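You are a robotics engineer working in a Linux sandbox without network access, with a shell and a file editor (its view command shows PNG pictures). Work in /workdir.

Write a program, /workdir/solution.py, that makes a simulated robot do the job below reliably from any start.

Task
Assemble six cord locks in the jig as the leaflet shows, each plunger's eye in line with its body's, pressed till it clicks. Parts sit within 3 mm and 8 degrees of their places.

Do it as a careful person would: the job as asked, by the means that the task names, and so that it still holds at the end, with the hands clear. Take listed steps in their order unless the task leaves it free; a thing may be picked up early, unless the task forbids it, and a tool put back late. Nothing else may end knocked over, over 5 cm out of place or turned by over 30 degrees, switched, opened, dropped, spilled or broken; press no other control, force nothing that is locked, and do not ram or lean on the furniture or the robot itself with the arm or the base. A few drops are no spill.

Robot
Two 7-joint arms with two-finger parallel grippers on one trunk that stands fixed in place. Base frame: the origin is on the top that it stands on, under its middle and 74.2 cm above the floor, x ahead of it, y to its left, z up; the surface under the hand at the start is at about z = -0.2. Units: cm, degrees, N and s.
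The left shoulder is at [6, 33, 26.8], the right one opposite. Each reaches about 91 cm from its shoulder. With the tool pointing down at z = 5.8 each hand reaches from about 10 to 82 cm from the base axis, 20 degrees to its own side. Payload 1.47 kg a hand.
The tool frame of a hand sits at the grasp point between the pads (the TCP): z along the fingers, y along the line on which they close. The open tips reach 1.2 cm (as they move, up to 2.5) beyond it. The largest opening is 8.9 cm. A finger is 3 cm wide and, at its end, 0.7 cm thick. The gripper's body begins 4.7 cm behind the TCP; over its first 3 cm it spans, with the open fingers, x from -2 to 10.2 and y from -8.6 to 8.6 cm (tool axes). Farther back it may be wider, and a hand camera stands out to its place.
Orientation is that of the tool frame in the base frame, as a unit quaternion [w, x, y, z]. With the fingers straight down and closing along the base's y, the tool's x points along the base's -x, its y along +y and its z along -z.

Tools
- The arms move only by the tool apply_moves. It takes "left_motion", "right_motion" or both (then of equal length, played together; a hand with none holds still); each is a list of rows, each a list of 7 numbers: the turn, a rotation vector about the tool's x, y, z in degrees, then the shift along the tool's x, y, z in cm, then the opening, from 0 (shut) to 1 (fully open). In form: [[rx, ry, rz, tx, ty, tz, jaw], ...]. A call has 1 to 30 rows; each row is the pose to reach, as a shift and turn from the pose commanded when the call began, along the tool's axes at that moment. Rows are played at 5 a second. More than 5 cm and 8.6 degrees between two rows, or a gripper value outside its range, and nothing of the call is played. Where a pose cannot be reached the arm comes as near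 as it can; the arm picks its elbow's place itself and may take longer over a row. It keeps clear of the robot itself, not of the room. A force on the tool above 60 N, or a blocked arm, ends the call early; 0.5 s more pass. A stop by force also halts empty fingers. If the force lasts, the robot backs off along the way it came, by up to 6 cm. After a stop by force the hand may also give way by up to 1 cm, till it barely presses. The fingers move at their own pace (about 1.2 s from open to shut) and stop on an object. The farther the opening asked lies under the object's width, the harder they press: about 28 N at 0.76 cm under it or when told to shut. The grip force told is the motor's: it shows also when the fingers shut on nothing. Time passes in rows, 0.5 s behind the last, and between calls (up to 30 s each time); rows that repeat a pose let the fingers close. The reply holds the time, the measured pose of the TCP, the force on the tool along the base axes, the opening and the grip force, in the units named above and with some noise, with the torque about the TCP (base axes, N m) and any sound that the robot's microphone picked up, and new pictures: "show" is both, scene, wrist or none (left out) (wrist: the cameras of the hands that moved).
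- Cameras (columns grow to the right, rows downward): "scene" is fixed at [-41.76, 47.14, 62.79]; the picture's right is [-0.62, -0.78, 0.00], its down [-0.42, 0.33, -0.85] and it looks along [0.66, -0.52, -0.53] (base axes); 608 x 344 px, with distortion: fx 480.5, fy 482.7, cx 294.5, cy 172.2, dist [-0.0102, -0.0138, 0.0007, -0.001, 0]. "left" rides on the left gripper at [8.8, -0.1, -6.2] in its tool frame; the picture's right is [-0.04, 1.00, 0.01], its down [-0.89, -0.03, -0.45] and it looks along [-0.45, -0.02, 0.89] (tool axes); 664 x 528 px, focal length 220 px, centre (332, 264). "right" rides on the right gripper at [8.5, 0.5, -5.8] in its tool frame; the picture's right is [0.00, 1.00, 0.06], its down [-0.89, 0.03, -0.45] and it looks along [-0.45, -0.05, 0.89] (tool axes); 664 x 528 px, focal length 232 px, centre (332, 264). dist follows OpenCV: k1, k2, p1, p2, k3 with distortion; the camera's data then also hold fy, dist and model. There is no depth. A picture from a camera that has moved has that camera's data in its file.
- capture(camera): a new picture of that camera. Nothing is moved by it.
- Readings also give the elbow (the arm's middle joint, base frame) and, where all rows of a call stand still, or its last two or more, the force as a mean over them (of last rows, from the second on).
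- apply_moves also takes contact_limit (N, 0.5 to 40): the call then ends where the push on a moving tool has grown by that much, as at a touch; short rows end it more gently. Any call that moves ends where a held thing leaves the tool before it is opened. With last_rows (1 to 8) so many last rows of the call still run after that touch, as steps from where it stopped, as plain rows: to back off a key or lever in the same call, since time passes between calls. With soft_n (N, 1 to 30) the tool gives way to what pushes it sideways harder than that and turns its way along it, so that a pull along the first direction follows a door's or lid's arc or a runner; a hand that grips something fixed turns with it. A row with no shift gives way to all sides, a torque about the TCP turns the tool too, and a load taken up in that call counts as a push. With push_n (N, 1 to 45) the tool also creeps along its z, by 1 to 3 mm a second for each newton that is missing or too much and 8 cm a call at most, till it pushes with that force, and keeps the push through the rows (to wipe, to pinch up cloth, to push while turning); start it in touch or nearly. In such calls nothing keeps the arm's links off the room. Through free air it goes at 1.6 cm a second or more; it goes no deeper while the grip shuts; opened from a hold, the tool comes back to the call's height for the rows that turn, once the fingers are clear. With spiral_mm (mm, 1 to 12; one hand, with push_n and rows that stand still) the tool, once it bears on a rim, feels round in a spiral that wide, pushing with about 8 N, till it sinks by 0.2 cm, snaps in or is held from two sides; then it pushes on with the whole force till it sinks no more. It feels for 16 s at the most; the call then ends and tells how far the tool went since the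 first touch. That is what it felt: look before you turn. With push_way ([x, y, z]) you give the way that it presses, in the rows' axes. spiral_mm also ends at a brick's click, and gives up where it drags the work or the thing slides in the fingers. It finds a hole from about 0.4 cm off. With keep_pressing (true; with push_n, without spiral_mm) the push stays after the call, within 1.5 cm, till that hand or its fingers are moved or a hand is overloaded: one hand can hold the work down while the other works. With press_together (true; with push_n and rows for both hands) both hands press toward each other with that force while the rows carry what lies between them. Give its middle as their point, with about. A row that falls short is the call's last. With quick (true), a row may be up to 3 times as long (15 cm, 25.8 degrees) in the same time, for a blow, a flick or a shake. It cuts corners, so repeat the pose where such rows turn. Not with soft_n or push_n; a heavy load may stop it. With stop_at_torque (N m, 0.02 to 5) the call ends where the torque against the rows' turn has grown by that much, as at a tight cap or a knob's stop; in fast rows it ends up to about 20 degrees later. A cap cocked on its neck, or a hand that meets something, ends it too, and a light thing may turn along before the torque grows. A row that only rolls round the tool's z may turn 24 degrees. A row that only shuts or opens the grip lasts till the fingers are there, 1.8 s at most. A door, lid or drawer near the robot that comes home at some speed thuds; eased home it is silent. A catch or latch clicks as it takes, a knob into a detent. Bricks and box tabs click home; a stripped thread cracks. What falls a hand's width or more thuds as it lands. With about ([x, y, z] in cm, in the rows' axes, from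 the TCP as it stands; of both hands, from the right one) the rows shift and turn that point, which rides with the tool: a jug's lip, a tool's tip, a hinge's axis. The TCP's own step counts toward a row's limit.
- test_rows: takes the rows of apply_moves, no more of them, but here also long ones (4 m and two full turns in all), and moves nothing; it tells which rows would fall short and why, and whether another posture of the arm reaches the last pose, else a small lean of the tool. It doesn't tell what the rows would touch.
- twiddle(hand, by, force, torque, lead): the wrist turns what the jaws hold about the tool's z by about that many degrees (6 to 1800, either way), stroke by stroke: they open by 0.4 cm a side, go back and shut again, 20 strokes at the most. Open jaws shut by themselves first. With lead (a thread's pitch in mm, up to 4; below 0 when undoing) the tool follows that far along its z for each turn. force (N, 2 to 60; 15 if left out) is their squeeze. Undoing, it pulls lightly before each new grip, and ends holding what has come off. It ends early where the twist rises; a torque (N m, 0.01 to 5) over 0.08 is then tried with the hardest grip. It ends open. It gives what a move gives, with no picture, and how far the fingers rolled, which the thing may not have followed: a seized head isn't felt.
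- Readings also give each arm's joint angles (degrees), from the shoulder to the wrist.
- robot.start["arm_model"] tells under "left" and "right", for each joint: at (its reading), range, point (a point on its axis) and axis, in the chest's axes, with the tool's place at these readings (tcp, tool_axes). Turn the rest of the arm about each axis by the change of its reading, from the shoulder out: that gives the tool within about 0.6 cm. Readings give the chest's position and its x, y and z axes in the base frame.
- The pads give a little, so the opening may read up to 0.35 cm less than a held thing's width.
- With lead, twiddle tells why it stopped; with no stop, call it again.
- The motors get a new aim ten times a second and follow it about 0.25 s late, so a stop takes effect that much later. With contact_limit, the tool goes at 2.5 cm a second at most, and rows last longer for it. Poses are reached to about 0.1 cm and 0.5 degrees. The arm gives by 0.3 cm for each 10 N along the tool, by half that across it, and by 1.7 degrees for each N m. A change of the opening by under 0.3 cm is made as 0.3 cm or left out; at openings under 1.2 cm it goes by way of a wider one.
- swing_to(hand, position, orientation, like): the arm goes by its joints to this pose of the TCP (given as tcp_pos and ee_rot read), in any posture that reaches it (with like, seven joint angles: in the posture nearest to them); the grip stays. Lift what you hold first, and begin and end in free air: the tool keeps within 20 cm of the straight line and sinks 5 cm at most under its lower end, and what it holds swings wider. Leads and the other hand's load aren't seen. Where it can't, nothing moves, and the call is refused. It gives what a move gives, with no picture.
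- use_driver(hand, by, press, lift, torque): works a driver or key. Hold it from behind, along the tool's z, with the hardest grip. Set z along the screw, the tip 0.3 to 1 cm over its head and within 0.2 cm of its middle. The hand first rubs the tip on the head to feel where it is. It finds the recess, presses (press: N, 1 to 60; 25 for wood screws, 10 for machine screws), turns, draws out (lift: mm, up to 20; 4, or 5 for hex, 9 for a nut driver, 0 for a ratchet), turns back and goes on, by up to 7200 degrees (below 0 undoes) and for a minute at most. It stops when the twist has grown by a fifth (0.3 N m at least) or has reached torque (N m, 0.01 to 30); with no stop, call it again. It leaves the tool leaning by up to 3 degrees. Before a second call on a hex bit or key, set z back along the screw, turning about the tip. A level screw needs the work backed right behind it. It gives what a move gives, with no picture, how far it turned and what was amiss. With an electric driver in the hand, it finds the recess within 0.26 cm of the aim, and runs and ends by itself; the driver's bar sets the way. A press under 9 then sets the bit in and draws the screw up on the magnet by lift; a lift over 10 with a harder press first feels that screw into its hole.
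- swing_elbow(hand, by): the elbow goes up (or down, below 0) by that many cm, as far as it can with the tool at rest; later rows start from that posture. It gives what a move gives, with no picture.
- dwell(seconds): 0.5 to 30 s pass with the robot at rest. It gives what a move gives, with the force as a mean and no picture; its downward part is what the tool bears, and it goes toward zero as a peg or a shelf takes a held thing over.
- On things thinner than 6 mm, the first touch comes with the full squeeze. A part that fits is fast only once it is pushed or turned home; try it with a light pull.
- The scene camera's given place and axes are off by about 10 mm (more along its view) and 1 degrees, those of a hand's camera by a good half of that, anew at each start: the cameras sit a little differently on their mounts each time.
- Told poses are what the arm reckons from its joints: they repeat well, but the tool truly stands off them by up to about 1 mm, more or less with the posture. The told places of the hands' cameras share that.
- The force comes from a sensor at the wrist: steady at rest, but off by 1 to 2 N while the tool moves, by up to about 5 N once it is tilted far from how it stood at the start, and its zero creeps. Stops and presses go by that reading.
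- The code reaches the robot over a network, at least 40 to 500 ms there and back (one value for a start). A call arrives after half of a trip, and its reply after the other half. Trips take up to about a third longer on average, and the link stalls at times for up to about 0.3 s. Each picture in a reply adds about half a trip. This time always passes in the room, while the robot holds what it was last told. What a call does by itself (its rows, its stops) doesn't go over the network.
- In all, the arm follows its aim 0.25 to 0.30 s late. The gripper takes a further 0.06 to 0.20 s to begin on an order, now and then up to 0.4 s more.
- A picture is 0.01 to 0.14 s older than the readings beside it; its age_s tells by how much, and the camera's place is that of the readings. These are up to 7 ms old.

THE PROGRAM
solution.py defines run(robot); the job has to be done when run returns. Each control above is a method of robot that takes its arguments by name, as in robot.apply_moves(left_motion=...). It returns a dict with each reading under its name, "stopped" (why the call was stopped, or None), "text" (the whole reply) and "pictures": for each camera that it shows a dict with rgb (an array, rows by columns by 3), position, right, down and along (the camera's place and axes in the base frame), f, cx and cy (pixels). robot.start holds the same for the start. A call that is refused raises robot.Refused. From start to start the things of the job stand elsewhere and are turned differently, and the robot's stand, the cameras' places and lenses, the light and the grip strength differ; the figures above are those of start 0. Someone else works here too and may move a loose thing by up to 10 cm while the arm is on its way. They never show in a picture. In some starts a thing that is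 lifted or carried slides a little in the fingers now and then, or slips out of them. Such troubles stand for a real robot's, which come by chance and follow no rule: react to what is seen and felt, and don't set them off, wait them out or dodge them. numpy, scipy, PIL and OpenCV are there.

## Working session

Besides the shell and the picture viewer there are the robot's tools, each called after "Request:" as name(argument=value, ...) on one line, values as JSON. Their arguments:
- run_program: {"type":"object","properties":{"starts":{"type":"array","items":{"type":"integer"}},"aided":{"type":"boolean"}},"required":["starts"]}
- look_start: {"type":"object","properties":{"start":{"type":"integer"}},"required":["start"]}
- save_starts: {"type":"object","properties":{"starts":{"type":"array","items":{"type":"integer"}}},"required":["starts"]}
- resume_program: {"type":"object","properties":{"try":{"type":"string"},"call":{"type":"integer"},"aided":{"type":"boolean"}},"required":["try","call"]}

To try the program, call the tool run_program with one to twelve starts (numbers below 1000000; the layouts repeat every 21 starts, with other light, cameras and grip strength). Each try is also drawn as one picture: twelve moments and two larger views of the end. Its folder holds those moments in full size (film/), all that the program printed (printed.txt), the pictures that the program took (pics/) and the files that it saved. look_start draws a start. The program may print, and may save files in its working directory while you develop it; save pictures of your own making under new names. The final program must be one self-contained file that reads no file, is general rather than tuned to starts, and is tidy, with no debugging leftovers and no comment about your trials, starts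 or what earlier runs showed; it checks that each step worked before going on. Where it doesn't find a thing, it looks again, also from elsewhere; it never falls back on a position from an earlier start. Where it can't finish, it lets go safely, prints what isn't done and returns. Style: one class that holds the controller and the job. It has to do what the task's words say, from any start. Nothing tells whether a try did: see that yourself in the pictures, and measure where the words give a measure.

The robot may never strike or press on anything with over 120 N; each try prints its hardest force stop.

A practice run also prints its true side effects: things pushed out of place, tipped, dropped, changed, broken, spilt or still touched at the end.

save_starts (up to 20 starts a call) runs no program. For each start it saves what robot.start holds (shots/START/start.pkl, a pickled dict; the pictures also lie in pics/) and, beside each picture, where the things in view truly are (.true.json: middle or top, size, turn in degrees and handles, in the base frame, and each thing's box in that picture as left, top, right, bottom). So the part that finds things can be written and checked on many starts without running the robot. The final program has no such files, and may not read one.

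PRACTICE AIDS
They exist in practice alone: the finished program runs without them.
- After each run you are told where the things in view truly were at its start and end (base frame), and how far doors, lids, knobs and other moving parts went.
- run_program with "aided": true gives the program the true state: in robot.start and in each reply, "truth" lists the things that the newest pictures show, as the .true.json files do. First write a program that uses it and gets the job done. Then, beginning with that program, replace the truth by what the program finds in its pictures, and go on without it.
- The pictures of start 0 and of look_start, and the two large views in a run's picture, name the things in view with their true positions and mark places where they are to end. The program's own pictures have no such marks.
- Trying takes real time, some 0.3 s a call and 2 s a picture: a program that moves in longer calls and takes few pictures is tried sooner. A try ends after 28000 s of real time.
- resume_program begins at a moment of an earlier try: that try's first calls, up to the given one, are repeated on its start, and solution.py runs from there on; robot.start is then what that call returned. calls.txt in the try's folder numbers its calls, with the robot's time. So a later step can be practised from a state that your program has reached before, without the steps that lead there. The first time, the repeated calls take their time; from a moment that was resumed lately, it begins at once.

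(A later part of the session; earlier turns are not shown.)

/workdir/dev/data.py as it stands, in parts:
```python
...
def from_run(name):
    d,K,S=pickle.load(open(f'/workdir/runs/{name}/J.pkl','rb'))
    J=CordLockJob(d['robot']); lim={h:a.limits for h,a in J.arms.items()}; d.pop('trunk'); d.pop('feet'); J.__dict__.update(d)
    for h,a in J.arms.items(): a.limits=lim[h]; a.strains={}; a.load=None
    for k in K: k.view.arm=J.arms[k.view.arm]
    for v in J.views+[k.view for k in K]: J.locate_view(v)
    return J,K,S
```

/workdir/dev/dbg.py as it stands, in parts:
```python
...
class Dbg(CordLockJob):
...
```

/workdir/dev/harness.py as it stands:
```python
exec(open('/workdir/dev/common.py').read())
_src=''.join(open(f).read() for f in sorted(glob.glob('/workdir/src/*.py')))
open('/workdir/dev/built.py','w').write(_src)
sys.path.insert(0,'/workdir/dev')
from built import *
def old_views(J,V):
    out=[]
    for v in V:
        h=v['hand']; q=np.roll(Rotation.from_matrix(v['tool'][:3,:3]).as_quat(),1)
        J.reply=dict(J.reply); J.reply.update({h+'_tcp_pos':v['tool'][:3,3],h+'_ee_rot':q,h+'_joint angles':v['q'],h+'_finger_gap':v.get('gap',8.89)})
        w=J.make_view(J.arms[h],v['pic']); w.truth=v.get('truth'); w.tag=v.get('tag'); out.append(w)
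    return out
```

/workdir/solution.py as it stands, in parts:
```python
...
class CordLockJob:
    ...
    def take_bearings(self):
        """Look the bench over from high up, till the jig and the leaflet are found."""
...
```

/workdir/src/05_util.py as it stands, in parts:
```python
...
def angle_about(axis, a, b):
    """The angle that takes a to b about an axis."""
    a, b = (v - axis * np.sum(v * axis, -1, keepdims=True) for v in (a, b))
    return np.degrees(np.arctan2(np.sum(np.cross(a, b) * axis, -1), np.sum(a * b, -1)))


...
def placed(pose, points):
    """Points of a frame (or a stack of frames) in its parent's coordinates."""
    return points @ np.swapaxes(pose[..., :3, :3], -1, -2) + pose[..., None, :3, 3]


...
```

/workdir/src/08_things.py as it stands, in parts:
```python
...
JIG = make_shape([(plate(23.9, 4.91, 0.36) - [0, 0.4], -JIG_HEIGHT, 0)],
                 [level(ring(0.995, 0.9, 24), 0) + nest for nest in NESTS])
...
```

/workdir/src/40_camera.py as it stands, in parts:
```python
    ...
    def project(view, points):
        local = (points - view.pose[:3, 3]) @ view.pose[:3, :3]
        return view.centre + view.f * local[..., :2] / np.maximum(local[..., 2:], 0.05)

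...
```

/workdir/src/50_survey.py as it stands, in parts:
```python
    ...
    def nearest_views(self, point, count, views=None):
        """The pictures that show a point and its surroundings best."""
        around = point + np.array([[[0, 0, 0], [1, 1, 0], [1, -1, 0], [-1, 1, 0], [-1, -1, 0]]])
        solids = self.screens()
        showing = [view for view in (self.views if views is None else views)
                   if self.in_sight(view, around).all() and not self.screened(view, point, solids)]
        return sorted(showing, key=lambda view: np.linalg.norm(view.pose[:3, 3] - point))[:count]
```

View /workdir/runs/041_start7362/film.png

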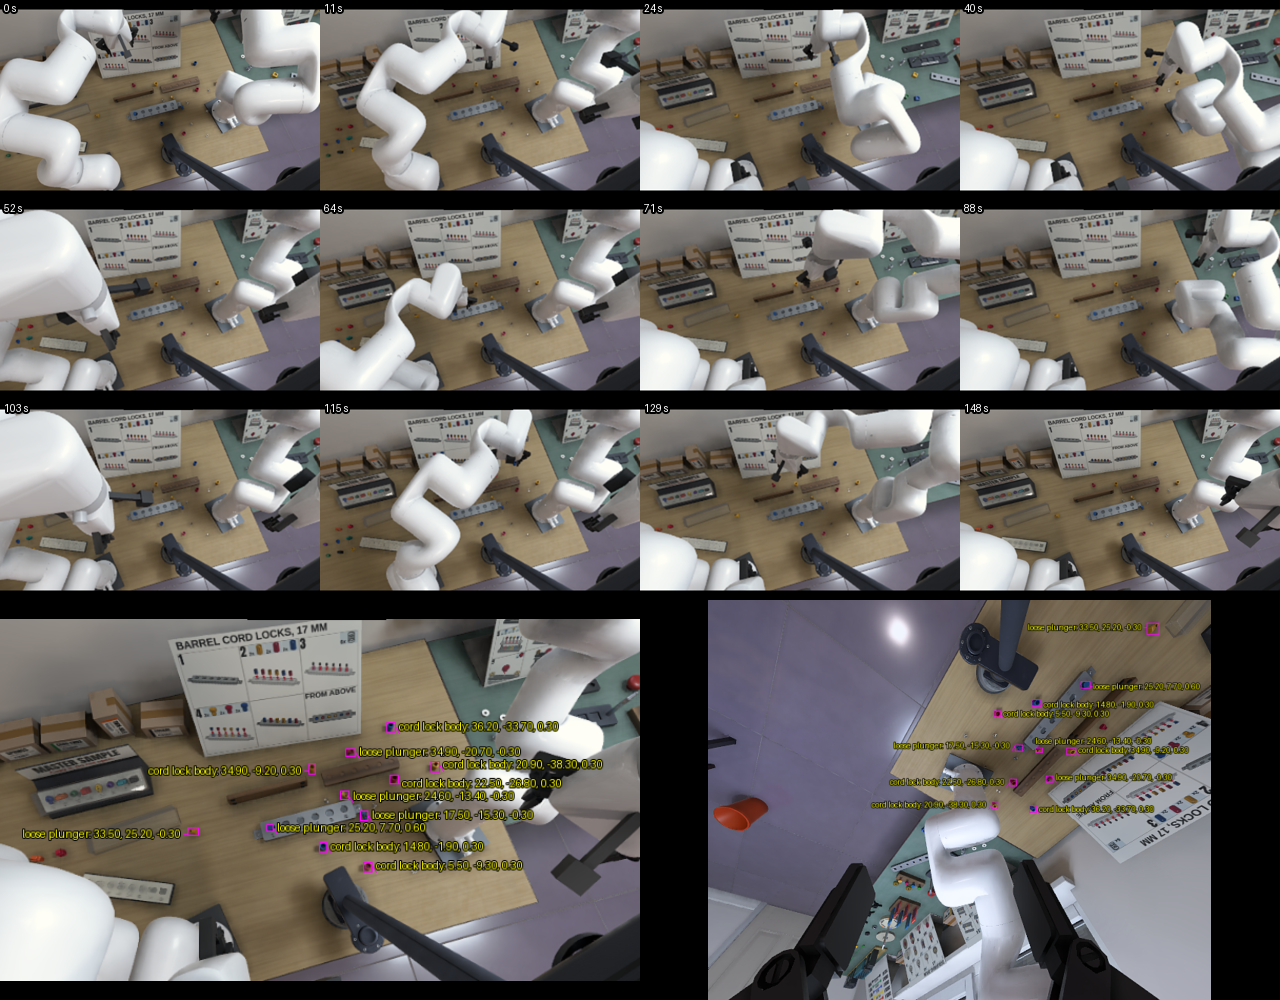

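```bash
cd /workdir && cat dev/mk.sh dev/final.sh; ls dev; cat dev/debug*.py 2>/dev/null | head -120; cat src/80_job.py
```

```text
cd /workdir; cat src/*.py dev/dbg.py > solution.py; python3 -m py_compile solution.py && echo built
cd /workdir; cat src/*.py | grep -v "self\.note(" | python3 -c "
import sys
s=sys.stdin.read().replace('''    def note(self, *a, **k):
        pass

''','')
open('solution.py','w').write(s)"; python3 -m py_compile solution.py && echo final built
J0.pkl
J9.pkl
base0.py
built.py
cache
cal_0_left.npy
cal_0_right.npy
cal_9_left.npy
cal_9_right.npy
common.py
data.py
dbg.py
e1.py
e2.py
e3.py
e4.py
e5.py
e6.py
e7.py
ed.py
exp0.py
final.sh
final_v1.py
harness.py
kept.py
kin0.py
layouts.py
lg.sh
m.py
meas.py
mis.sh
mk.sh
mock.py
mont.py
over.py
res.py
show.py
stub1.py
t1.py
t10.py
t11.py
t12.py
t13.py
t14.py
t15.py
t16.py
t17.py
t18.py
t19.py
t2.py
t20.py
t21.py
t22.py
t23.py
t24.py
t25.py
t26.py
t27.py
t28.py
t3.py
t30.py
t31.py
t32.py
t33.py
t34.py
t35.py
t36.py
t37.py
t38.py
t39.py
t4.py
t40.py
t41.py
t42.py
t43.py
t44.py
t45.py
t46.py
t47.py
t48.py
t49.py
t5.py
t50.py
t51.py
t6.py
t7.py
t8.py
t9.py
tmp_mod.py
x1.py

    # ----------------------------------------------------------------- the job

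    def survey(self):
        """Find the jig, read the leaflet, and note where the racks and the parts are."""
        if not self.take_bearings():
            raise RuntimeError("the jig and its leaflet were not found")
        self.scan_bench()
        colours = self.read_leaflet()
        for x in (18, -10, 8, 26, 0):
            if not colours:
                self.keep(self.look_at(placed(self.leaflet.pose, np.array([[x, 6, 1]]))[0], 15))
                self.find_leaflet(self.calibrate())
                colours = self.read_leaflet()
        if not colours:
            raise RuntimeError("the leaflet could not be read")
        self.nests = [Record(number=i + 1, colour=colour, parts=[], checked=0, clicked=False, yaws={},
                             seat=pose_of((NESTS[i] - NEST_DEPTH * Z) * self.scale))
                      for i, colour in enumerate(colours)]
        self.last_seen = self.jig.pose[:3, 3]
        self.find_racks()
        for arm in self.arms.values():
            self.set_gap(arm, 2.6)
        self.take_stock(self.views, self.bench())
        if not self.all_known():
            self.search_bench()

    def distance(self, part, place):
        return np.linalg.norm((self.middle(part) - place)[:2])

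    def choose(self, kind, nest):
        """The loose part to be moved next, and whether it is for the nest or only in its way."""
        loose = [part for part in self.parts if not part.nest]
        for part in loose:
            if (self.floor(self.middle(part)) > self.table + 1 and self.tries_at(self.middle(part)) < 4
                    and self.distance(part, self.nest_pose(nest)[:3, 3]) < 3.5):
                return part, False
        suited = [part for part in loose if part.kind == kind and part.colour in (nest.colour, "steel")]
        if not suited:
            raise RuntimeError(f"no {kind} was found for nest {nest.number}")

        def merit(part):
            room = clearance(self.middle(part)[None], 0, self.obstacles(part)[1:])
            return min(room, 2.5) - self.tries_at(self.middle(part)) - self.distance(part, self.last_seen) / 300

        return max(suited, key=merit), True

    def inspect(self, part):
        """Have a close look at a loose part; return the part as it is now seen, and the pictures."""
        self.last_seen = self.middle(part)
        self.tried.append(self.last_seen)
        views = self.views_of(part)
        self.forget(part)
        spots = [spot.place for spot in self.find_spots(views, self.last_seen, (4, 4))
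                 if spot.colour == part.colour and self.distance(part, spot.place) < 1]
        seen = self.identify(part.colour, spots[0] if spots else self.last_seen - 0.5 * Z, views, part)
        self.note('inspect', seen, views, quality=seen.quality, spot=len(spots))
        if seen.kind != part.kind or seen.quality < (0.22 if spots else 0.4) or part.kind == "spring" and not spots:
            raise RuntimeError(f"the {part.kind} is not where it was")
        self.parts.append(seen)
        return seen, views

    def fit_part(self, kind, nest):
        """Put a part of a kind into a nest, or else move something so that the next go can."""
        part, wanted = self.choose(kind, nest)
        part, views = self.inspect(part)
        plan = self.plan_next_move(part, nest) if wanted else None
        if not plan or plan.cost > EASY and tilt(part.pose) > 45:
            aside = self.plan_setting_aside(part, nest if wanted else None)
            if aside and (not plan or aside.cost < plan.cost - 1.5):
                plan = aside
        near = [other for other in self.parts
                if other is not part and not other.nest and self.distance(other, self.last_seen) < 4]
        if not plan and near:
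            part, views = self.inspect(min(near, key=lambda other: self.tries_at(self.middle(other))
                                           + self.distance(other, self.last_seen)))
            plan = self.plan_setting_aside(part, None)
        if not plan:
            raise RuntimeError(f"there is no room to grip the {part.kind}")
        self.note('plan' if plan.nest else 'aside', part, None, plan=plan)
        self.pick_up(part, plan.grip, views)
        self.last_seen = plan.goal[:3, 3]
        if plan.nest:
            self.enter(nest, self.insert(part, plan, nest))
        else:
            part.pose = self.set_down(plan.arm, plan.goal)
            self.parts.append(part)
            self.tried = [place for place in self.tried if self.distance(part, place) > 1.5]

    def enter(self, nest, pose=None):
        """Note that the next part is in a nest."""
        kind = KINDS[len(nest.parts)]
        if pose is None or kind == "spring":
            pose = raised(self.nest_pose(nest), (0.2 if kind == "spring" else SEATS[kind][0]) * self.scale)
        nest.parts.append(Record(kind=kind, colour="steel" if kind == "spring" else nest.colour,
                                 pose=pose, nest=nest, turns=0))
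        self.parts.append(nest.parts[-1])

    def strike_off(self, nest, count):
        """Note that a nest holds no more than so many parts."""
        for part in nest.parts[count:]:
            self.forget(part)
        nest.parts, nest.checked = nest.parts[:count], min(nest.checked, count)

    def check(self, nest):
        """See that the next part in a nest sits as it should, and put it straight if it does not."""
        part = nest.parts[nest.checked]
        seen = self.count_parts(nest) > 1 if part.kind == "spring" else self.examine(part)
        if not seen:
            self.strike_off(nest, nest.checked)
            raise RuntimeError(f"the {part.kind} is not seen in nest {nest.number}")
        if part.kind != "spring":
            nest.yaws[part.kind], proud = seen
            by = (nest.yaws["body"] / 2 if part.kind == "plunger" else 0) - nest.yaws[part.kind]
            if (abs(by) > 2.5 + 0.5 * part.turns or proud > 0.2) and part.turns < 4 and not nest.clicked:
                part.turns += 1
                return self.straighten(part, by, proud)
        if part.kind == "body":
            mouth = placed(np.linalg.inv(self.jig.pose) @ part.pose, 2.3 * Z[None])[0]
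            nest.seat[:2, 3] = mouth[:2]
        nest.checked += 1

    def go_on_with(self, nest):
        """Do the next thing that a nest needs."""
        clicks = self.clicks
        try:
            if nest.checked < len(nest.parts):
                self.check(nest)
            elif len(nest.parts) < len(KINDS):
                self.fit_part(KINDS[len(nest.parts)], nest)
            else:
                nest.checked -= 1
                self.press(nest)
        finally:
            nest.clicked |= self.clicks > clicks and len(nest.parts) == len(KINDS)

    def make_safe(self):
        """Put back what a hand holds, and lift the hands clear."""
        for arm in self.arms.values():
            if arm.aim[2, 3] < self.table + 9:
                if not arm.load:
                    self.set_gap(arm, max(arm.gap, self.reply[arm.hand + "_finger_gap"] + 0.5))
                self.slide(arm, raised(arm.aim, HOVER), 1)
            if arm.load:
                self.last_seen = self.set_down(arm, arm.load.origin @ arm.load.pose)[:3, 3]

    def recover(self, nest, everywhere):
        """After a mishap, see what the nest holds and where the loose parts are."""
        self.make_safe()
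        if nest.parts and not nest.clicked:
            count = self.count_parts(nest)
            self.strike_off(nest, count)
            if count == len(nest.parts) + 1:
                self.enter(nest)
        self.search_near(self.last_seen)
        if everywhere or not self.all_known():
            self.search_bench()

    def attempt(self, step, *details):
        """Do a step, and tell whether it went without a mishap."""
        try:
            step(*details)
            return True
        except (RuntimeError, ValueError, cv2.error, self.robot.Refused) as mishap:
            print("Mishap:", mishap)
            self.note('mishap', mishap)
            return False

    def build_up(self, nest, count):
        """Work at a nest till it holds so many parts, all checked and the last one clicked, or give up."""
        mishaps, well = 0, True
        for _ in range(24):
            if nest.checked >= count and (count < len(KINDS) or nest.clicked) or mishaps > 7:
                return
            if well and not any(arm.load for arm in self.arms.values()):
                well = self.attempt(self.go_on_with, nest)
            else:
                well = self.attempt(self.recover, nest, mishaps == 4)
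            mishaps += not well

    def note(self, *a, **k):
        pass

    def report(self):
        for nest in self.nests:
            if len(nest.parts) < len(KINDS):
                print(f"Not done: nest {nest.number} has no {KINDS[len(nest.parts)]}.")
            elif not nest.clicked:
                print(f"Not done: the plunger in nest {nest.number} has not clicked.")
            elif nest.checked < len(KINDS) or np.ptp([0, *nest.yaws.values()]) > 8:
                print(f"Not done: the eyes in nest {nest.number} are not seen to be in line.")
            else:
                print(f"Done: the {nest.colour} cord lock in nest {nest.number}.")

    def assemble(self):
        if self.attempt(self.survey):
            for count, _, nest in itertools.product((1, 2, 3), range(2), self.nests):
                self.build_up(nest, count)
        else:
            print("Not done: no cord lock has been assembled.")
        self.attempt(self.make_safe)
        for arm in self.arms.values():
            self.attempt(self.park, arm)
        self.report()


def run(robot):
    CordLockJob(robot).assemble()
```

```bash
cd /workdir; cat dev/dbg.py; cat dev/ed.py; cat dev/res.py; cat dev/x1.py; cat runs/041_start7362/printed.txt
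```

```text
import pickle, traceback, time
np.set_printoptions(precision=2, suppress=True, linewidth=200, legacy='1.25')
NAMES = {'body': 'cord lock body', 'spring': 'small spring', 'plunger': 'loose plunger'}
class Dbg(CordLockJob):
    kept = []
    def look(s, a):
        v = super().look(a); v.truth = s.reply.get('truth'); v.true_tool = s.tool_pose(a); return v
    def arrived(s, a, way):
        ok = super().arrived(a, way); goal = way[-1]
        if not ok and not s.reply['stopped']:
            off = np.linalg.inv(goal) @ s.told_pose(a)
            print(f'#{s.calls[0]} short', a.hand, goal[:3, 3].round(), off[:3, 3].round(1), turn_vector(off[:3, :3]).round(), s.joints(a).round(), 'gaps', np.ravel(s.gaps(a, s.joints(a)[None])).round(1))
        return ok
    def note(s, tag, part, views=None, **k):
        if tag == 'mishap':
            print(f'#{s.calls[0]} at', '>'.join(f.name for f in traceback.extract_tb(part.__traceback__)[1:]))
            return
        views = [] if views is None else views if isinstance(views, list) else [views]
        txt = ''; u = None
        if 'plan' in k:
            p = k.pop('plan'); g = p.grip
            txt = f"{p.arm.hand} cost {p.cost:.1f} lean {180 - tilt(g.pose):.0f}/{180 - tilt(p.pose):.0f} camz {g.pose[2,0]:.1f} open {g.opening - g.width:.1f} load {np.linalg.inv(g.hold)[:3,3]} goal {p.goal[:3,3]}"
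        if views and views[-1].truth:
            T = [t for t in views[-1].truth if t['name'] == NAMES[part.kind]]
            if T:
                u = min(T, key=lambda t: np.linalg.norm(t['centre'] - s.middle(part)))
                tl = tilt(part.pose)
                yaw = angle_about(Z, X, part.pose[:3, 0]) if tl < 45 else angle_about(Z, -Y, part.pose[:3, 2])
                txt += f"err {s.middle(part) - u['centre']} tilt {tl:.0f}/{u['tilt']} dyaw {wrap(yaw - u['yaw'], 180):.1f} jigyaw {wrap(u['yaw'] - angle_about(Z, X, s.jig.pose[:3, 0]), 180):.1f}"
        print(f"#{s.calls[0]} {s.reply['time_s']:.0f}s {tag} {part.colour} {part.kind} {np.round(s.middle(part), 1)} {txt}", ' '.join(f'{a}={np.round(np.float64(b), 2) if not isinstance(b, (str, bool, type(None))) else b}' for a, b in k.items()))
        for v in views:
            w = Record(**v.__dict__); w.free = None; w.arm = v.arm.hand
            s.kept.append(Record(tag=tag, call=s.calls[0], view=w, kind=part.kind, colour=part.colour, pose=part.pose.copy(), truth=u, info=k,
                                 parts=[Record(kind=p.kind, colour=p.colour, pose=p.pose.copy(), nest=None) for p in s.parts if p is not part]))
def run(robot):
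    import builtins
    calls, swings, out = [0], [], open('log.txt', 'w')
    globals()['print'] = lambda *a: builtins.print(*a, file=out, flush=True)
    for name in ('apply_moves', 'swing_to'):
        def wrapped(f=getattr(robot, name), name=name, **k):
            if name == 'swing_to':
                a = J.arms[k['hand']]; swings.append(Record(call=calls[0], hand=k['hand'], start=J.joints(a), other=J.joints(J.other(a)), k=k, gap=a.gap, why=None, end=None))
            try: r = f(**k)
            except robot.Refused as e:
                if name == 'swing_to': swings[-1].why = str(e)
                raise
            calls[0] += 1
            if name == 'swing_to': swings[-1].end = r[k['hand'] + '_joint angles']
            if (r.get('stopped') and 'contact_limit' not in k) or (r.get('heard') and 'push_n' not in k): print(f'#{calls[0]} !! {name}', r.get('stopped'), r.get('heard'))
            return r
        setattr(robot, name, wrapped)
    J = Dbg(robot); J.calls = calls; t0 = time.process_time()
    try: J.assemble()
    except Exception: print(traceback.format_exc()); builtins.print(traceback.format_exc()[-600:])
    finally:
        builtins.print('cpu', round(time.process_time() - t0), 'clicked', sum(n.clicked for n in J.nests), 'refused', sum(bool(s.why) for s in swings), '/', len(swings), 'mishaps', open('log.txt').read().count('Mishap'))
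        for v in J.views: v.free = v.looks = None
        J.robot = Record(start=robot.start); pickle.dump((J.__dict__, J.kept, swings), open('J.pkl', 'wb'))
def edit(name,*pairs):
    p=name if name.startswith('/') else '/workdir/src/'+name; s=open(p).read()
    for a,b in pairs:
        if isinstance(a,tuple):
            i=s.index(a[0]); j=s.index(a[1],i+1) if a[1] else len(s); s=s[:i]+b+s[j:]
        else:
            assert a in s,(name,a)
            s=s.replace(a,b)
    open(p,'w').write(s)
# usage: python3 dev/res.py RUN CALL test.py : builds solution.py with the state of that run and test(J) as the job
exec(open('/workdir/dev/data.py').read())
import base64
J,K,S=from_run(sys.argv[1]); call=int(sys.argv[2])
k=[k for k in K if k.call<=call][-1] if K[0].call<=call else K[0]
parts=k.parts+[Record(kind=k.kind,colour=k.colour,pose=k.pose,nest=None)]*(k.tag!='bore')
st=dict(table=J.table,scale=J.scale,jig=J.jig,leaflet=J.leaflet,racks=J.racks,extent=J.extent,fences=J.fences,parts=parts,last_seen=J.jig.pose[:3,3],
  nests=[Record(number=n.number,colour=n.colour,parts=[],checked=0,clicked=False,yaws={'body':0},seat=n.seat) for n in J.nests])
for n in st['nests']:
    for kind in ('body','spring','plunger'):
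        c=[p for p in parts if p.kind==kind and J.distance(p,J.nest_pose(n)[:3,3])<.5]
        if not c: break
        c[0].nest=n; c[0].turns=0; n.parts.append(c[0]); n.checked+=1
blob=base64.b64encode(pickle.dumps((st,{h:(a.errors,a.mount) for h,a in J.arms.items()}))).decode()
src=''.join(open(f).read() for f in sorted(glob.glob('/workdir/src/*.py')))+open('/workdir/dev/dbg.py').read()+open(sys.argv[3]).read()+f'''
import base64
def _assemble(J):
    st,arms=pickle.loads(base64.b64decode("{blob}")); J.__dict__.update(st)
    for h,a in J.arms.items(): a.errors,a.mount=arms[h]
    test(J)
Dbg.assemble=_assemble
_run=run
def run(robot):
    robot.start['pictures']={{h:robot.capture(camera=h)['pictures'][h] for h in HANDS}}
    _run(robot)
'''
open('/workdir/solution.py','w').write(src); print('built')
import builtins
def test(J):
    a=J.arms['left']; P=builtins.print; q0=J.joints(a); q1=np.array([59,3,-17,115,28,87,44.]); P(q0.round())
    def go(q,like=True):
        T=J.forward(a,q); k=dict(like=q.tolist()) if like else {}
        try: J.reply=J.robot.swing_to(hand='left',position=T[:3,3].tolist(),orientation=np.roll(Rotation.from_matrix(T[:3,:3]).as_quat(),1).tolist(),**k); return 'ok %.0f'%abs(J.joints(a)-q).max()
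        except J.robot.Refused as e: return 'refused'
    T=J.forward(a,np.linspace(q0,q1,9)); P(T[:,:3,3].T.round(1),(180-tilt(T)).round())
    for share in (1,.85,.7,.5,.3,.15):
        r=go(q0+share*(q1-q0)); P(share,r)
        if r!='refused': P(' rest',go(q1),'back',go(q0),go(q0+share*(q1-q0)),go(q0)); break
Mishap: the jig and its leaflet were not found
Not done: no cord lock has been assembled.
```

```bash
cd /workdir && cat src/56_parts.py
```

```text
    # ------------------------------------------------------- finding the parts

    def part_box(self, part):
        shape = SHAPES[part.kind]
        return box(part.pose @ pose_of(shape.middle * self.scale), shape.half * self.scale,
                   shape.half[1] * self.scale)

    def part_boxes(self, but=None):
        return [self.part_box(part) for part in self.parts if part is not but]

    def middle(self, part):
        return self.part_box(part).pose[:3, 3]

    def floor(self, points):
        """The height of what a part would rest on at these places."""
        heights = np.full(points.shape[:-1], self.table)
        for solid in self.jig_boxes() + self.racks + self.feet:
            under = box_distance(points * [1, 1, 0] + solid.pose[2, 3] * Z, solid) < 0
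            heights = np.where(under, np.maximum(heights, solid.pose[2, 3] + solid.half[2]), heights)
        return heights

    def tints(self, view, points):
        """How much more of each colour the picture has at these points than wood or grey have."""
        image = cv2.transform(np.log(view.rgb + np.float32(10)), np.float32(list(TINTS.values())))
        nearest = points.reshape(-1, 3)[np.linalg.norm(points - view.pose[:3, 3], axis=-1).argmin()]
        table = self.grid(pose_of([*nearest[:2], self.table]), (-10, 10), (-10, 10), 0.7)
        wood = self.pick_pixels(image, self.project(view, table))[self.in_sight(view, table, self.screens())]
        image -= np.maximum(np.median(wood if len(wood) else image[-1], axis=0), [0.15, 0.15, 0.15, -9])
        image[..., 3] *= 1 - cv2.dilate(np.uint8(cv2.blur(image[..., 2], (3, 3)) > 0.35), np.ones((5, 5)))
        return dict(zip(TINTS, cv2.split(self.pick_pixels(image, self.project(view, points)))))

    def find_spots(self, views, centre, half):
        """Places round a centre where the pictures agree on a small patch of one of the colours."""
        if not views:
            return []
        step, screens = 0.15, self.screens()
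        points = self.grid(pose_of(centre, self.jig.pose[:3, :3]), *np.outer(half, [-1, 1]), step)
        points[..., 2] = self.floor(points) + 0.6
        bare = clearance(points[..., None, :] * [1, 1, 0] + self.table * Z, 0.2, screens) > 0
        maps, seen = dict.fromkeys(TINTS, 0), 0.05
        for view in views:
            weight = np.float32(self.weight(view, points, screens))
            maps = {colour: maps[colour] + weight * tint for colour, tint in self.tints(view, points).items()}
            seen = seen + weight
        vivid = np.max([maps[colour] for colour in HUES], axis=0) / seen
        bare &= cv2.dilate(np.uint8(vivid > 0.5), np.ones((5, 5))) == 0
        spots = []
        for colour in TINTS:
            tint, steel = maps[colour] / seen, colour == "steel"
            known = np.float32((seen > 0.3) & (bare | (not steel)))
            hoop = cv2.circle(np.zeros((31, 31), np.float32), (15, 15), 7 if steel else 13, 1, 2)
            around = np.sqrt(cv2.filter2D(known * np.maximum(tint, 0) ** 2, -1, hoop).clip(0)
                             / (cv2.filter2D(known, -1, hoop) + 1))
            score = cv2.GaussianBlur(known * tint, None, 2 if steel else 3) - around * (1.5 if steel else 0.7)
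            peaks = (score == cv2.dilate(score, np.ones((13, 13)))) & (score > (0.025 if steel else 0.15))
            spots += [Record(colour=colour, place=points[i, j], score=score[i, j])
                      for i, j in np.argwhere(peaks & (steel | (tint == vivid)))]
        return sorted(spots, key=lambda spot: -spot.score)

    def resting(self, kind, rotation, place):
        """The pose of a part that rests with its middle over a place."""
        shape = SHAPES[kind]
        lowest = ((shape.points - shape.middle) @ rotation[2]).min() * self.scale
        in_nest = np.linalg.norm((placed(self.jig.pose, NESTS * self.scale) - place)[:, :2], axis=1).min() < 0.7
        height = self.floor(place) - lowest - (in_nest and abs(rotation[2, 2]) > 0.9) * NEST_DEPTH * self.scale
        return pose_of([*place[:2], height], rotation) @ pose_of(-shape.middle * self.scale)

    def match_patch(self, colour, kind, poses, views, solids, reach=0.8):
        """Shift the poses over the level to cover a colour: the best score, its pose, the colour's strength."""
        shape, step, half = SHAPES[kind], 0.06 if kind == "spring" else 0.1, 32
        centre, margin = placed(poses[0], shape.middle[None] * self.scale)[0], round(reach / step)
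        points = self.grid(pose_of(centre), *[np.array([-half - margin, half + margin + 0.5]) * step] * 2, step)
        weights, tints = [], []
        for view in views:
            eye = view.pose[:3, 3]
            behind = eye + (points - eye) * (eye[2] - self.table) / (eye[2] - centre[2])
            weights.append(np.float32(self.weight(view, behind if colour == "steel" else points, solids)))
            tints.append(weights[-1] * self.tints(view, points)[colour].clip(-0.1, 0.6))
        best = (0, poses[0], 0)
        for pose in poses:
            covered, size = np.zeros((2, 2 * margin + 1, 2 * margin + 1)) + 1e-3
            for view, weight, tint in zip(views, weights, tints):
                eye, drawn = view.pose[:3, 3], np.zeros((2 * half + 1,) * 2, np.uint8)
                for hull in shape.hulls:
                    rays = placed(pose, hull * self.scale) - eye
                    flat = (eye - centre + rays * (centre[2] - eye[2]) / rays[:, 2:])[:, :2]
                    flat = np.int32((flat / step + half) * 16)
                    if kind == "spring":
                        coils = np.int32(np.linspace(*np.split(flat, 2), 8))
                        coils = np.int32(coils * 0.9 + coils.mean(1, keepdims=True) * 0.1)
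                        cv2.polylines(drawn, coils, True, 255, 1, cv2.LINE_AA, 4)
                    else:
                        cv2.fillConvexPoly(drawn, cv2.convexHull(flat), 255, cv2.LINE_8, 4)
                drawn = cv2.GaussianBlur(drawn / np.float32(255), None, 0.1 / step)
                covered = covered + cv2.matchTemplate(tint, drawn, cv2.TM_CCORR)
                size = size + cv2.matchTemplate(weight, drawn ** 2, cv2.TM_CCORR).clip(0)
            score = cv2.resize(covered / np.sqrt(size), None, fx=5, fy=5, interpolation=cv2.INTER_CUBIC)
            _, top, _, at = cv2.minMaxLoc(score)
            if top > best[0]:
                shift = ((np.array(at) - 2) / 5 - margin) * step
                best = top, pose_of([*shift, 0]) @ pose, top / np.sqrt(size[at[1] // 5, at[0] // 5] + 1)
        return best

    def face_the_marks(self, part, views):
        """Turn a part about its axis, and a body end over end, to where the pictures show its holes."""
        middle, (holes, facings, steps) = SHAPES[part.kind].middle, MARKS[part.kind].transpose(1, 0, 2)
        poses = spun(part.pose, np.arange(-90, 90, 3.0))
        if part.kind == "body":
            poses = np.r_[poses, poses @ pose_of(2 * middle * self.scale, turn(X, 180))]
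        score = 0
        for view in views:
            places = [placed(poses, (holes + side * steps) * self.scale) for side in (0, 1, -1)]
            hole, *walls = (np.log(self.pick_pixels(view.rgb, self.project(view, place)) + 15.0) for place in places)
            darker, paler = (np.min([(wall - hole) @ mix for wall in walls], axis=0).clip(0)
                             for mix in ((0.5, 0.5, 0.5), TINTS[part.colour]))
            contrast = paler + darker * (np.sum(holes * facings, 1) > 0)
            square = np.sum(unit(view.pose[:3, 3] - places[0]) * (facings @ poses[:, :3, :3].transpose(0, 2, 1)), 2)
            score = score + np.sum(contrast * np.clip(square - 0.3, 0, 0.25)
                                   * self.weight(view, places[0], self.screens()), axis=1)
        part.pose = poses[np.argmax(score)]

    def settle(self, part):
        """Let a part come to rest; one that lies nearly on its flat is taken to lie on it."""
        roll = wrap(angle_about(part.pose[:3, 2], part.pose[:3, 1], Z), 180)
        pose = spun(part.pose, roll * (abs(roll) < 25 and 45 < tilt(part.pose) < 135))
        poses = np.array([self.resting(part.kind, rotation, self.middle(part)) for rotation in
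                          turn(np.cross(Z, pose[:3, 2]), np.arange(-18, 18.1, 0.5)) @ pose[:3, :3]])
        part.pose = poses[placed(poses, SHAPES[part.kind].middle[None] * self.scale)[:, 0, 2].argmin()]

    def refit(self, part, views):
        """Correct the pose of a resting part by the pictures; tell how well it then fits."""
        solids = self.screens() + self.part_boxes(but=part)
        if part.kind == "spring":
            poses = [self.resting("spring", turn(Z, yaw) @ part.pose[:3, :3], self.middle(part))
                     for yaw in (range(-12, 13, 2) if tilt(part.pose) > 45 else [0])]
            _, part.pose, strength = self.match_patch("steel", "spring", poses, views[:8], solids)
            return min(1, 3 * strength)
        shape, (axis, foot) = SHAPES[part.kind], part.pose[:3, 2:].T
        end_on = [view for view in views[:4] if unit(view.pose[:3, 3] - foot) @ axis > 0.95 and axis[2] > 0.9]
        part.pose = self.fit(shape, part.pose, self.scale, end_on, (0.3, 0.3, 0, 0, 0, 8, 0.02),
                             (3, 2, 2, 2), solids)[0]
        part.pose, _, quality = self.fit(shape, part.pose, self.scale, views[:8],
                                         (0.3, 0.3, 0, 0, 0, 0 if end_on else 8, 0), (3, 2, 2), solids)
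        return quality

    def identify(self, colour, place, views, expected=None):
        """The part that lies at a place: its kind, its pose and how well the pictures bear that out."""
        views = self.nearest_views(place + 0.5 * Z, 16, views)
        steel, guesses = colour == "steel", []
        solids = self.screens() + self.part_boxes()
        for kind in ("spring",) if steel else ("body", "plunger"):
            for lean in TILTS[kind]:
                yaws = [0] if lean % 180 == 0 else range(0, 360 if kind == "plunger" else 180, 10)
                poses = [self.resting(kind, turn(Z, yaw) @ turn(X, lean), place) for yaw in yaws]
                cover, pose, _ = self.match_patch(colour, kind, poses, views[:8], solids)
                guesses.append((cover, Record(kind=kind, colour=colour, pose=pose, nest=None)))
        most = max(cover for cover, _ in guesses)
        guesses = [(cover / max(most, 1e-6), part) for cover, part in guesses if cover >= 0.8 * most]
        if expected and not steel:
            guesses.append((0.95, expected))
        for _, part in guesses:
            for _ in range(2):
                if not steel:
                    self.face_the_marks(part, views)
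                    self.settle(part)
                part.quality = self.refit(part, views)
        return max(guesses, key=lambda guess: guess[0] + (0 if steel else guess[1].quality))[1]

    def tries_at(self, place):
        return sum(np.linalg.norm((place - tried)[:2]) < 1 for tried in self.tried)

    def lacking(self, kind, colour):
        """How many more parts of this sort the job needs than are known."""
        return (sum(colour in (nest.colour, "steel") for nest in self.nests)
                - sum((part.kind, part.colour) == (kind, colour) for part in self.parts))

    def forget(self, part):
        self.parts = [known for known in self.parts if known is not part]

    def all_known(self):
        return len(self.parts) >= len(KINDS) * len(self.nests)

    def take_stock(self, views, area):
        """Note anew which loose parts lie in an area, up to as many as the job needs."""
        self.parts = [part for part in self.parts if part.nest or box_distance(self.middle(part), area) > 0]
        known, found = list(self.parts), []
        for spot in self.find_spots(views, area.pose[:3, 3], area.half[:2] + 3):
            bench = self.bench(widest=3) if spot.colour == "steel" else self.bench()
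            if (spot.score > 0.04 and box_distance(spot.place, area) < 0.5 and box_distance(spot.place, bench) < 0
                    and clearance(spot.place[None], 0.2, self.part_boxes()) > 0):
                part = self.identify(spot.colour, spot.place, views)
                if part.quality > 0.32:
                    self.parts.append(part)
                    found.append((spot.score * part.quality ** 2 / (1 + self.tries_at(spot.place)), part))
        self.parts = known
        for _, part in sorted(found, key=lambda find: -find[0]):
            if self.lacking(part.kind, part.colour) > 0:
                self.parts.append(part)
        self.fence_in()

    def fence_in(self):
        """Count the bench beyond where the job's own things have lain as taken by other people's."""
        marks = [self.middle(part) for part in self.parts] + [0 * X, self.leaflet.pose[:3, 3]]
        marks, ways = placed(np.linalg.inv(self.jig.pose), np.array(marks)), np.array([X, -X, Y])
        self.extent = np.maximum(self.extent, (marks @ ways.T).max(0))
        self.fences = [box(self.jig.pose @ pose_of(way * (extent + gap + 50) - JIG_HEIGHT * Z),
                           np.abs(way) * -100 + [150, 150, height])
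                       for way, extent in zip(ways, self.extent) for gap, height in ((2.7, 2.8), (8, 13))]
        for arm in self.arms.values():
            arm.strains.clear()

    def views_of(self, part):
        """Close pictures of a part: from above, and aslant from both sides of its eye."""
        side = angle_about(Z, X, part.pose[:3, 0]) + 90 * (part.kind != "spring")
        views = [self.look_at(self.middle(part) + 0.3 * Z, 12, bearing=bearing)
                 for bearing in (side - 35, side + 35, None)]
        return [view for view in views if view]

    def search_near(self, place):
        """Look over the bench round a place, and note anew what lies there."""
        place = np.r_[place[:2], self.table + 2]
        around = place + 9 * turn(Z, np.arange(0, 360, 90) + 35 * len(self.tried)) @ X
        views = [self.look_at(spot, 20) for spot in [place, *around]]
        self.take_stock([view for view in views if view], box(pose_of(place, self.jig.pose[:3, :3]), (14, 14, 99)))

    def search_bench(self):
        """Look over the whole bench, each time from other places, and note anew what lies on it."""
        spots = self.bench_spots() + 4 * turn(Z, 110 * (len(self.tried) + self.vain_searches)) @ X
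        views = [self.look_at(spot, 21) for spot in spots]
        self.take_stock([view for view in views if view], self.bench())
        self.vain_searches += not self.all_known()
```

```bash
cd /workdir && cat > dev/x2.py <<'E'

def _assemble(J):
    import builtins
    fj, fl = J.find_jig, J.find_leaflet
    def find_jig():
        r = fj(); builtins.print('jig', r[0][:3, 3], round(r[1], 3), round(r[2], 3), len(J.views)); return r
    def find_leaflet(l):
        r = fl(l); builtins.print('leaflet', r, len(l)); return r
    J.find_jig, J.find_leaflet = find_jig, find_leaflet
    J.take_bearings()
    del J.find_jig, J.find_leaflet
Dbg.assemble = _assemble
E
cat src/*.py dev/dbg.py dev/x2.py > solution.py; python3 -m py_compile solution.py && echo ok
```

```text
ok
```

Request:
run_program(starts=[7362], aided=true)

```text
start 7362: the program ran to its end; ended at 131 s after 57 calls; force stops 0; side effects: none; picture: runs/042_start7362/film.png
truly, at the start (base frame, cm): cord lock body middle [14.8, -1.9, 0.3], turned -102.0 degrees; small spring middle [25.5, -8.5, -0.3], turned -170.0 degrees; cord lock body middle [5.5, -9.3, 0.3], turned 14.0 degrees; cord lock body middle [34.9, -9.2, 0.3], turned -177.0 degrees; cord lock body middle [20.9, -38.3, 0.3], turned 154.0 degrees; small spring middle [18.8, -18.9, -0.3], turned 1.0 degrees; cord lock body middle [36.2, -33.7, 0.3], turned -63.0 degrees; cord lock body middle [22.5, -26.8, 0.3], turned -35.0 degrees; small spring middle [19.5, -32.4, -0.3], turned -98.0 degrees; loose plunger middle [17.5, -15.3, -0.3], turned 87.0 degrees; loose plunger middle [34.9, -20.7, -0.3], turned 167.0 degrees; loose plunger middle [24.6, -13.4, -0.3], turned 123.0 degrees; loose plunger middle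 [33.5, 25.2, -0.3], turned -30.0 degrees; loose plunger middle [25.2, 7.7, 0.6], turned -27.0 degrees; loose plunger middle [40.3, 1.5, -0.3], turned -87.0 degrees; leaflet middle [54.1, -8.6, 12.4], turned -107.0 degrees
truly, at the end (base frame, cm): cord lock body middle [14.8, -1.9, 0.3], turned -102.0 degrees; small spring middle [25.5, -8.5, -0.3], turned -170.0 degrees; cord lock body middle [5.5, -9.3, 0.3], turned 14.0 degrees; small spring middle [-0.5, -19.2, -0.3], turned -162.0 degrees; cord lock body middle [34.9, -9.2, 0.3], turned -177.0 degrees; small spring middle [10.0, -25.7, -0.3], turned 67.0 degrees; cord lock body middle [20.9, -38.3, 0.3], turned 154.0 degrees; small spring middle [18.8, -18.9, -0.3], turned 1.0 degrees; cord lock body middle [36.2, -33.7, 0.3], turned -63.0 degrees; small spring middle [8.1, -15.1, -0.3], turned 123.0 degrees; cord lock body middle [22.5, -26.8, 0.3], turned -35.0 degrees; small spring middle [19.5, -32.4, -0.3], turned -98.0 degrees; loose plunger middle [17.5, -15.3, -0.3], turned 87.0 degrees; loose plunger middle [34.9, -20.7, -0.3], turned 167.0 degrees; loose plunger middle [24.6, -13.4, -0.3], turned 123.0 degrees; loose plunger middle [33.5, 25.2, -0.3], turned -30.0 degrees
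jig [23.33 -3.33  1.73] 0.968 0.347 8
jig [22.   -3.44  0.27] 1.008 0.369 14
jig [22.74 -3.76  1.  ] 1.005 0.392 20
cpu 20 clicked 0 refused 0 / 14 mishaps 0
```

```bash
cd /workdir && cat dev/meas.py | head -20; cat > dev/t52.py <<'E'
exec(open('/workdir/dev/data.py').read())
J,K,S=from_run('042_start7362')
fit=J.fit; R=[]
def f(shape,pose,*a,**k):
    r=fit(shape,pose,*a,**k); R.append((pose,r)); print(pose[:3,3].round(1),round(angle_about(Z,X,pose[:3,0])),'->',r[0][:3,3].round(2),round(angle_about(Z,X,r[0][:3,0]),1),round(r[1],3),round(r[2],3)); return r
J.fit=f
r=J.find_jig()
ims=[]
for v in J.nearest_views(r[0][:3,3],4):
    im=cv2.resize(v.rgb,None,fx=3,fy=3,interpolation=cv2.INTER_CUBIC)
    for p in J.project(v,placed(r[0],JIG.points*r[1])): cv2.circle(im,tuple(np.int32(p*3+1)),1,(0,255,0),-1)
    c=np.int32(J.project(v,r[0][:3,3])*3); ims.append(cv2.getRectSubPix(im,(700,560),tuple(map(float,c))))
cv2.imwrite('/tmp/a.png',np.vstack([np.hstack(ims[:2]),np.hstack(ims[2:])])[...,::-1])
E
python3 dev/t52.py
```

```text
exec(open('/workdir/dev/harness.py').read())
def overlay(J,v,shape,pose,scale,half=30,zoom=6,gain=1.3,edges=False):
    c=J.project(v,placed(pose,shape.points*scale).mean(0))
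    x,y=np.meshgrid(*[np.arange(-half,half,1/zoom)]*2)
    im=np.clip(cv2.remap(v.rgb,np.float32(x+c[0]),np.float32(y+c[1]),cv2.INTER_CUBIC)*gain,0,255).astype('u1')
    p,_=visible_edges(shape,(v.pose[:3,3]-pose[:3,3])@pose[:3,:3]/scale)
    for q in (J.project(v,placed(pose,p*scale))-c+half)*zoom: cv2.circle(im,tuple(np.int32(np.round(np.clip(q,-1e4,1e4)))),1,(0,255,0),-1)
    return im
def free_fit(J,maker,params,poses,viewsets,scale=1.,iters=(3,2,2,1.5,1.5),spread=(1,1,0,0,0,10,0),name=''):
    """alternate pose fits and shape-parameter fits"""
    params=np.array(params,float)
    for reach in iters:
        sh=maker(*params)
        poses=[J.fit(sh,p,scale,vs,spread,(reach,))[0] for p,vs in zip(poses,viewsets)]
        A=[];b=[];w=[]
        shs=[maker(*(params+d)) for d in 1e-3*np.eye(len(params))]
        for p,vs in zip(poses,viewsets):
            for v in vs:
                e=J.find_edges(v,sh,p,scale,reach)
                if not len(e.points): continue
[23. -3.  1.] -99 -> [23.13 -3.04  1.86] -101.6 0.97 0.246
[22.2 -2.8  1. ] 81 -> [21.99 -3.4   0.99] 78.1 1.006 0.385
[23.2 -3.6  2. ] -99 -> [22.8  -3.65  1.11] -101.8 0.997 0.349
[22.4 -3.5  2. ] 81 -> [22.   -3.41  1.  ] 78.1 1.006 0.387
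[23.2 -3.7  2. ] -102 -> [22.74 -3.76  1.  ] -101.9 1.005 0.392
[22.4 -3.6  2. ] 78 -> [21.99 -3.43  0.99] 78.1 1.007 0.39
[23.3 -4.4  3. ] -102 -> [22.9  -4.34  2.39] -101.9 0.949 0.163
[22.6 -4.2  3. ] 78 -> [22.04 -3.79  1.46] 78.2 0.971 0.224
```

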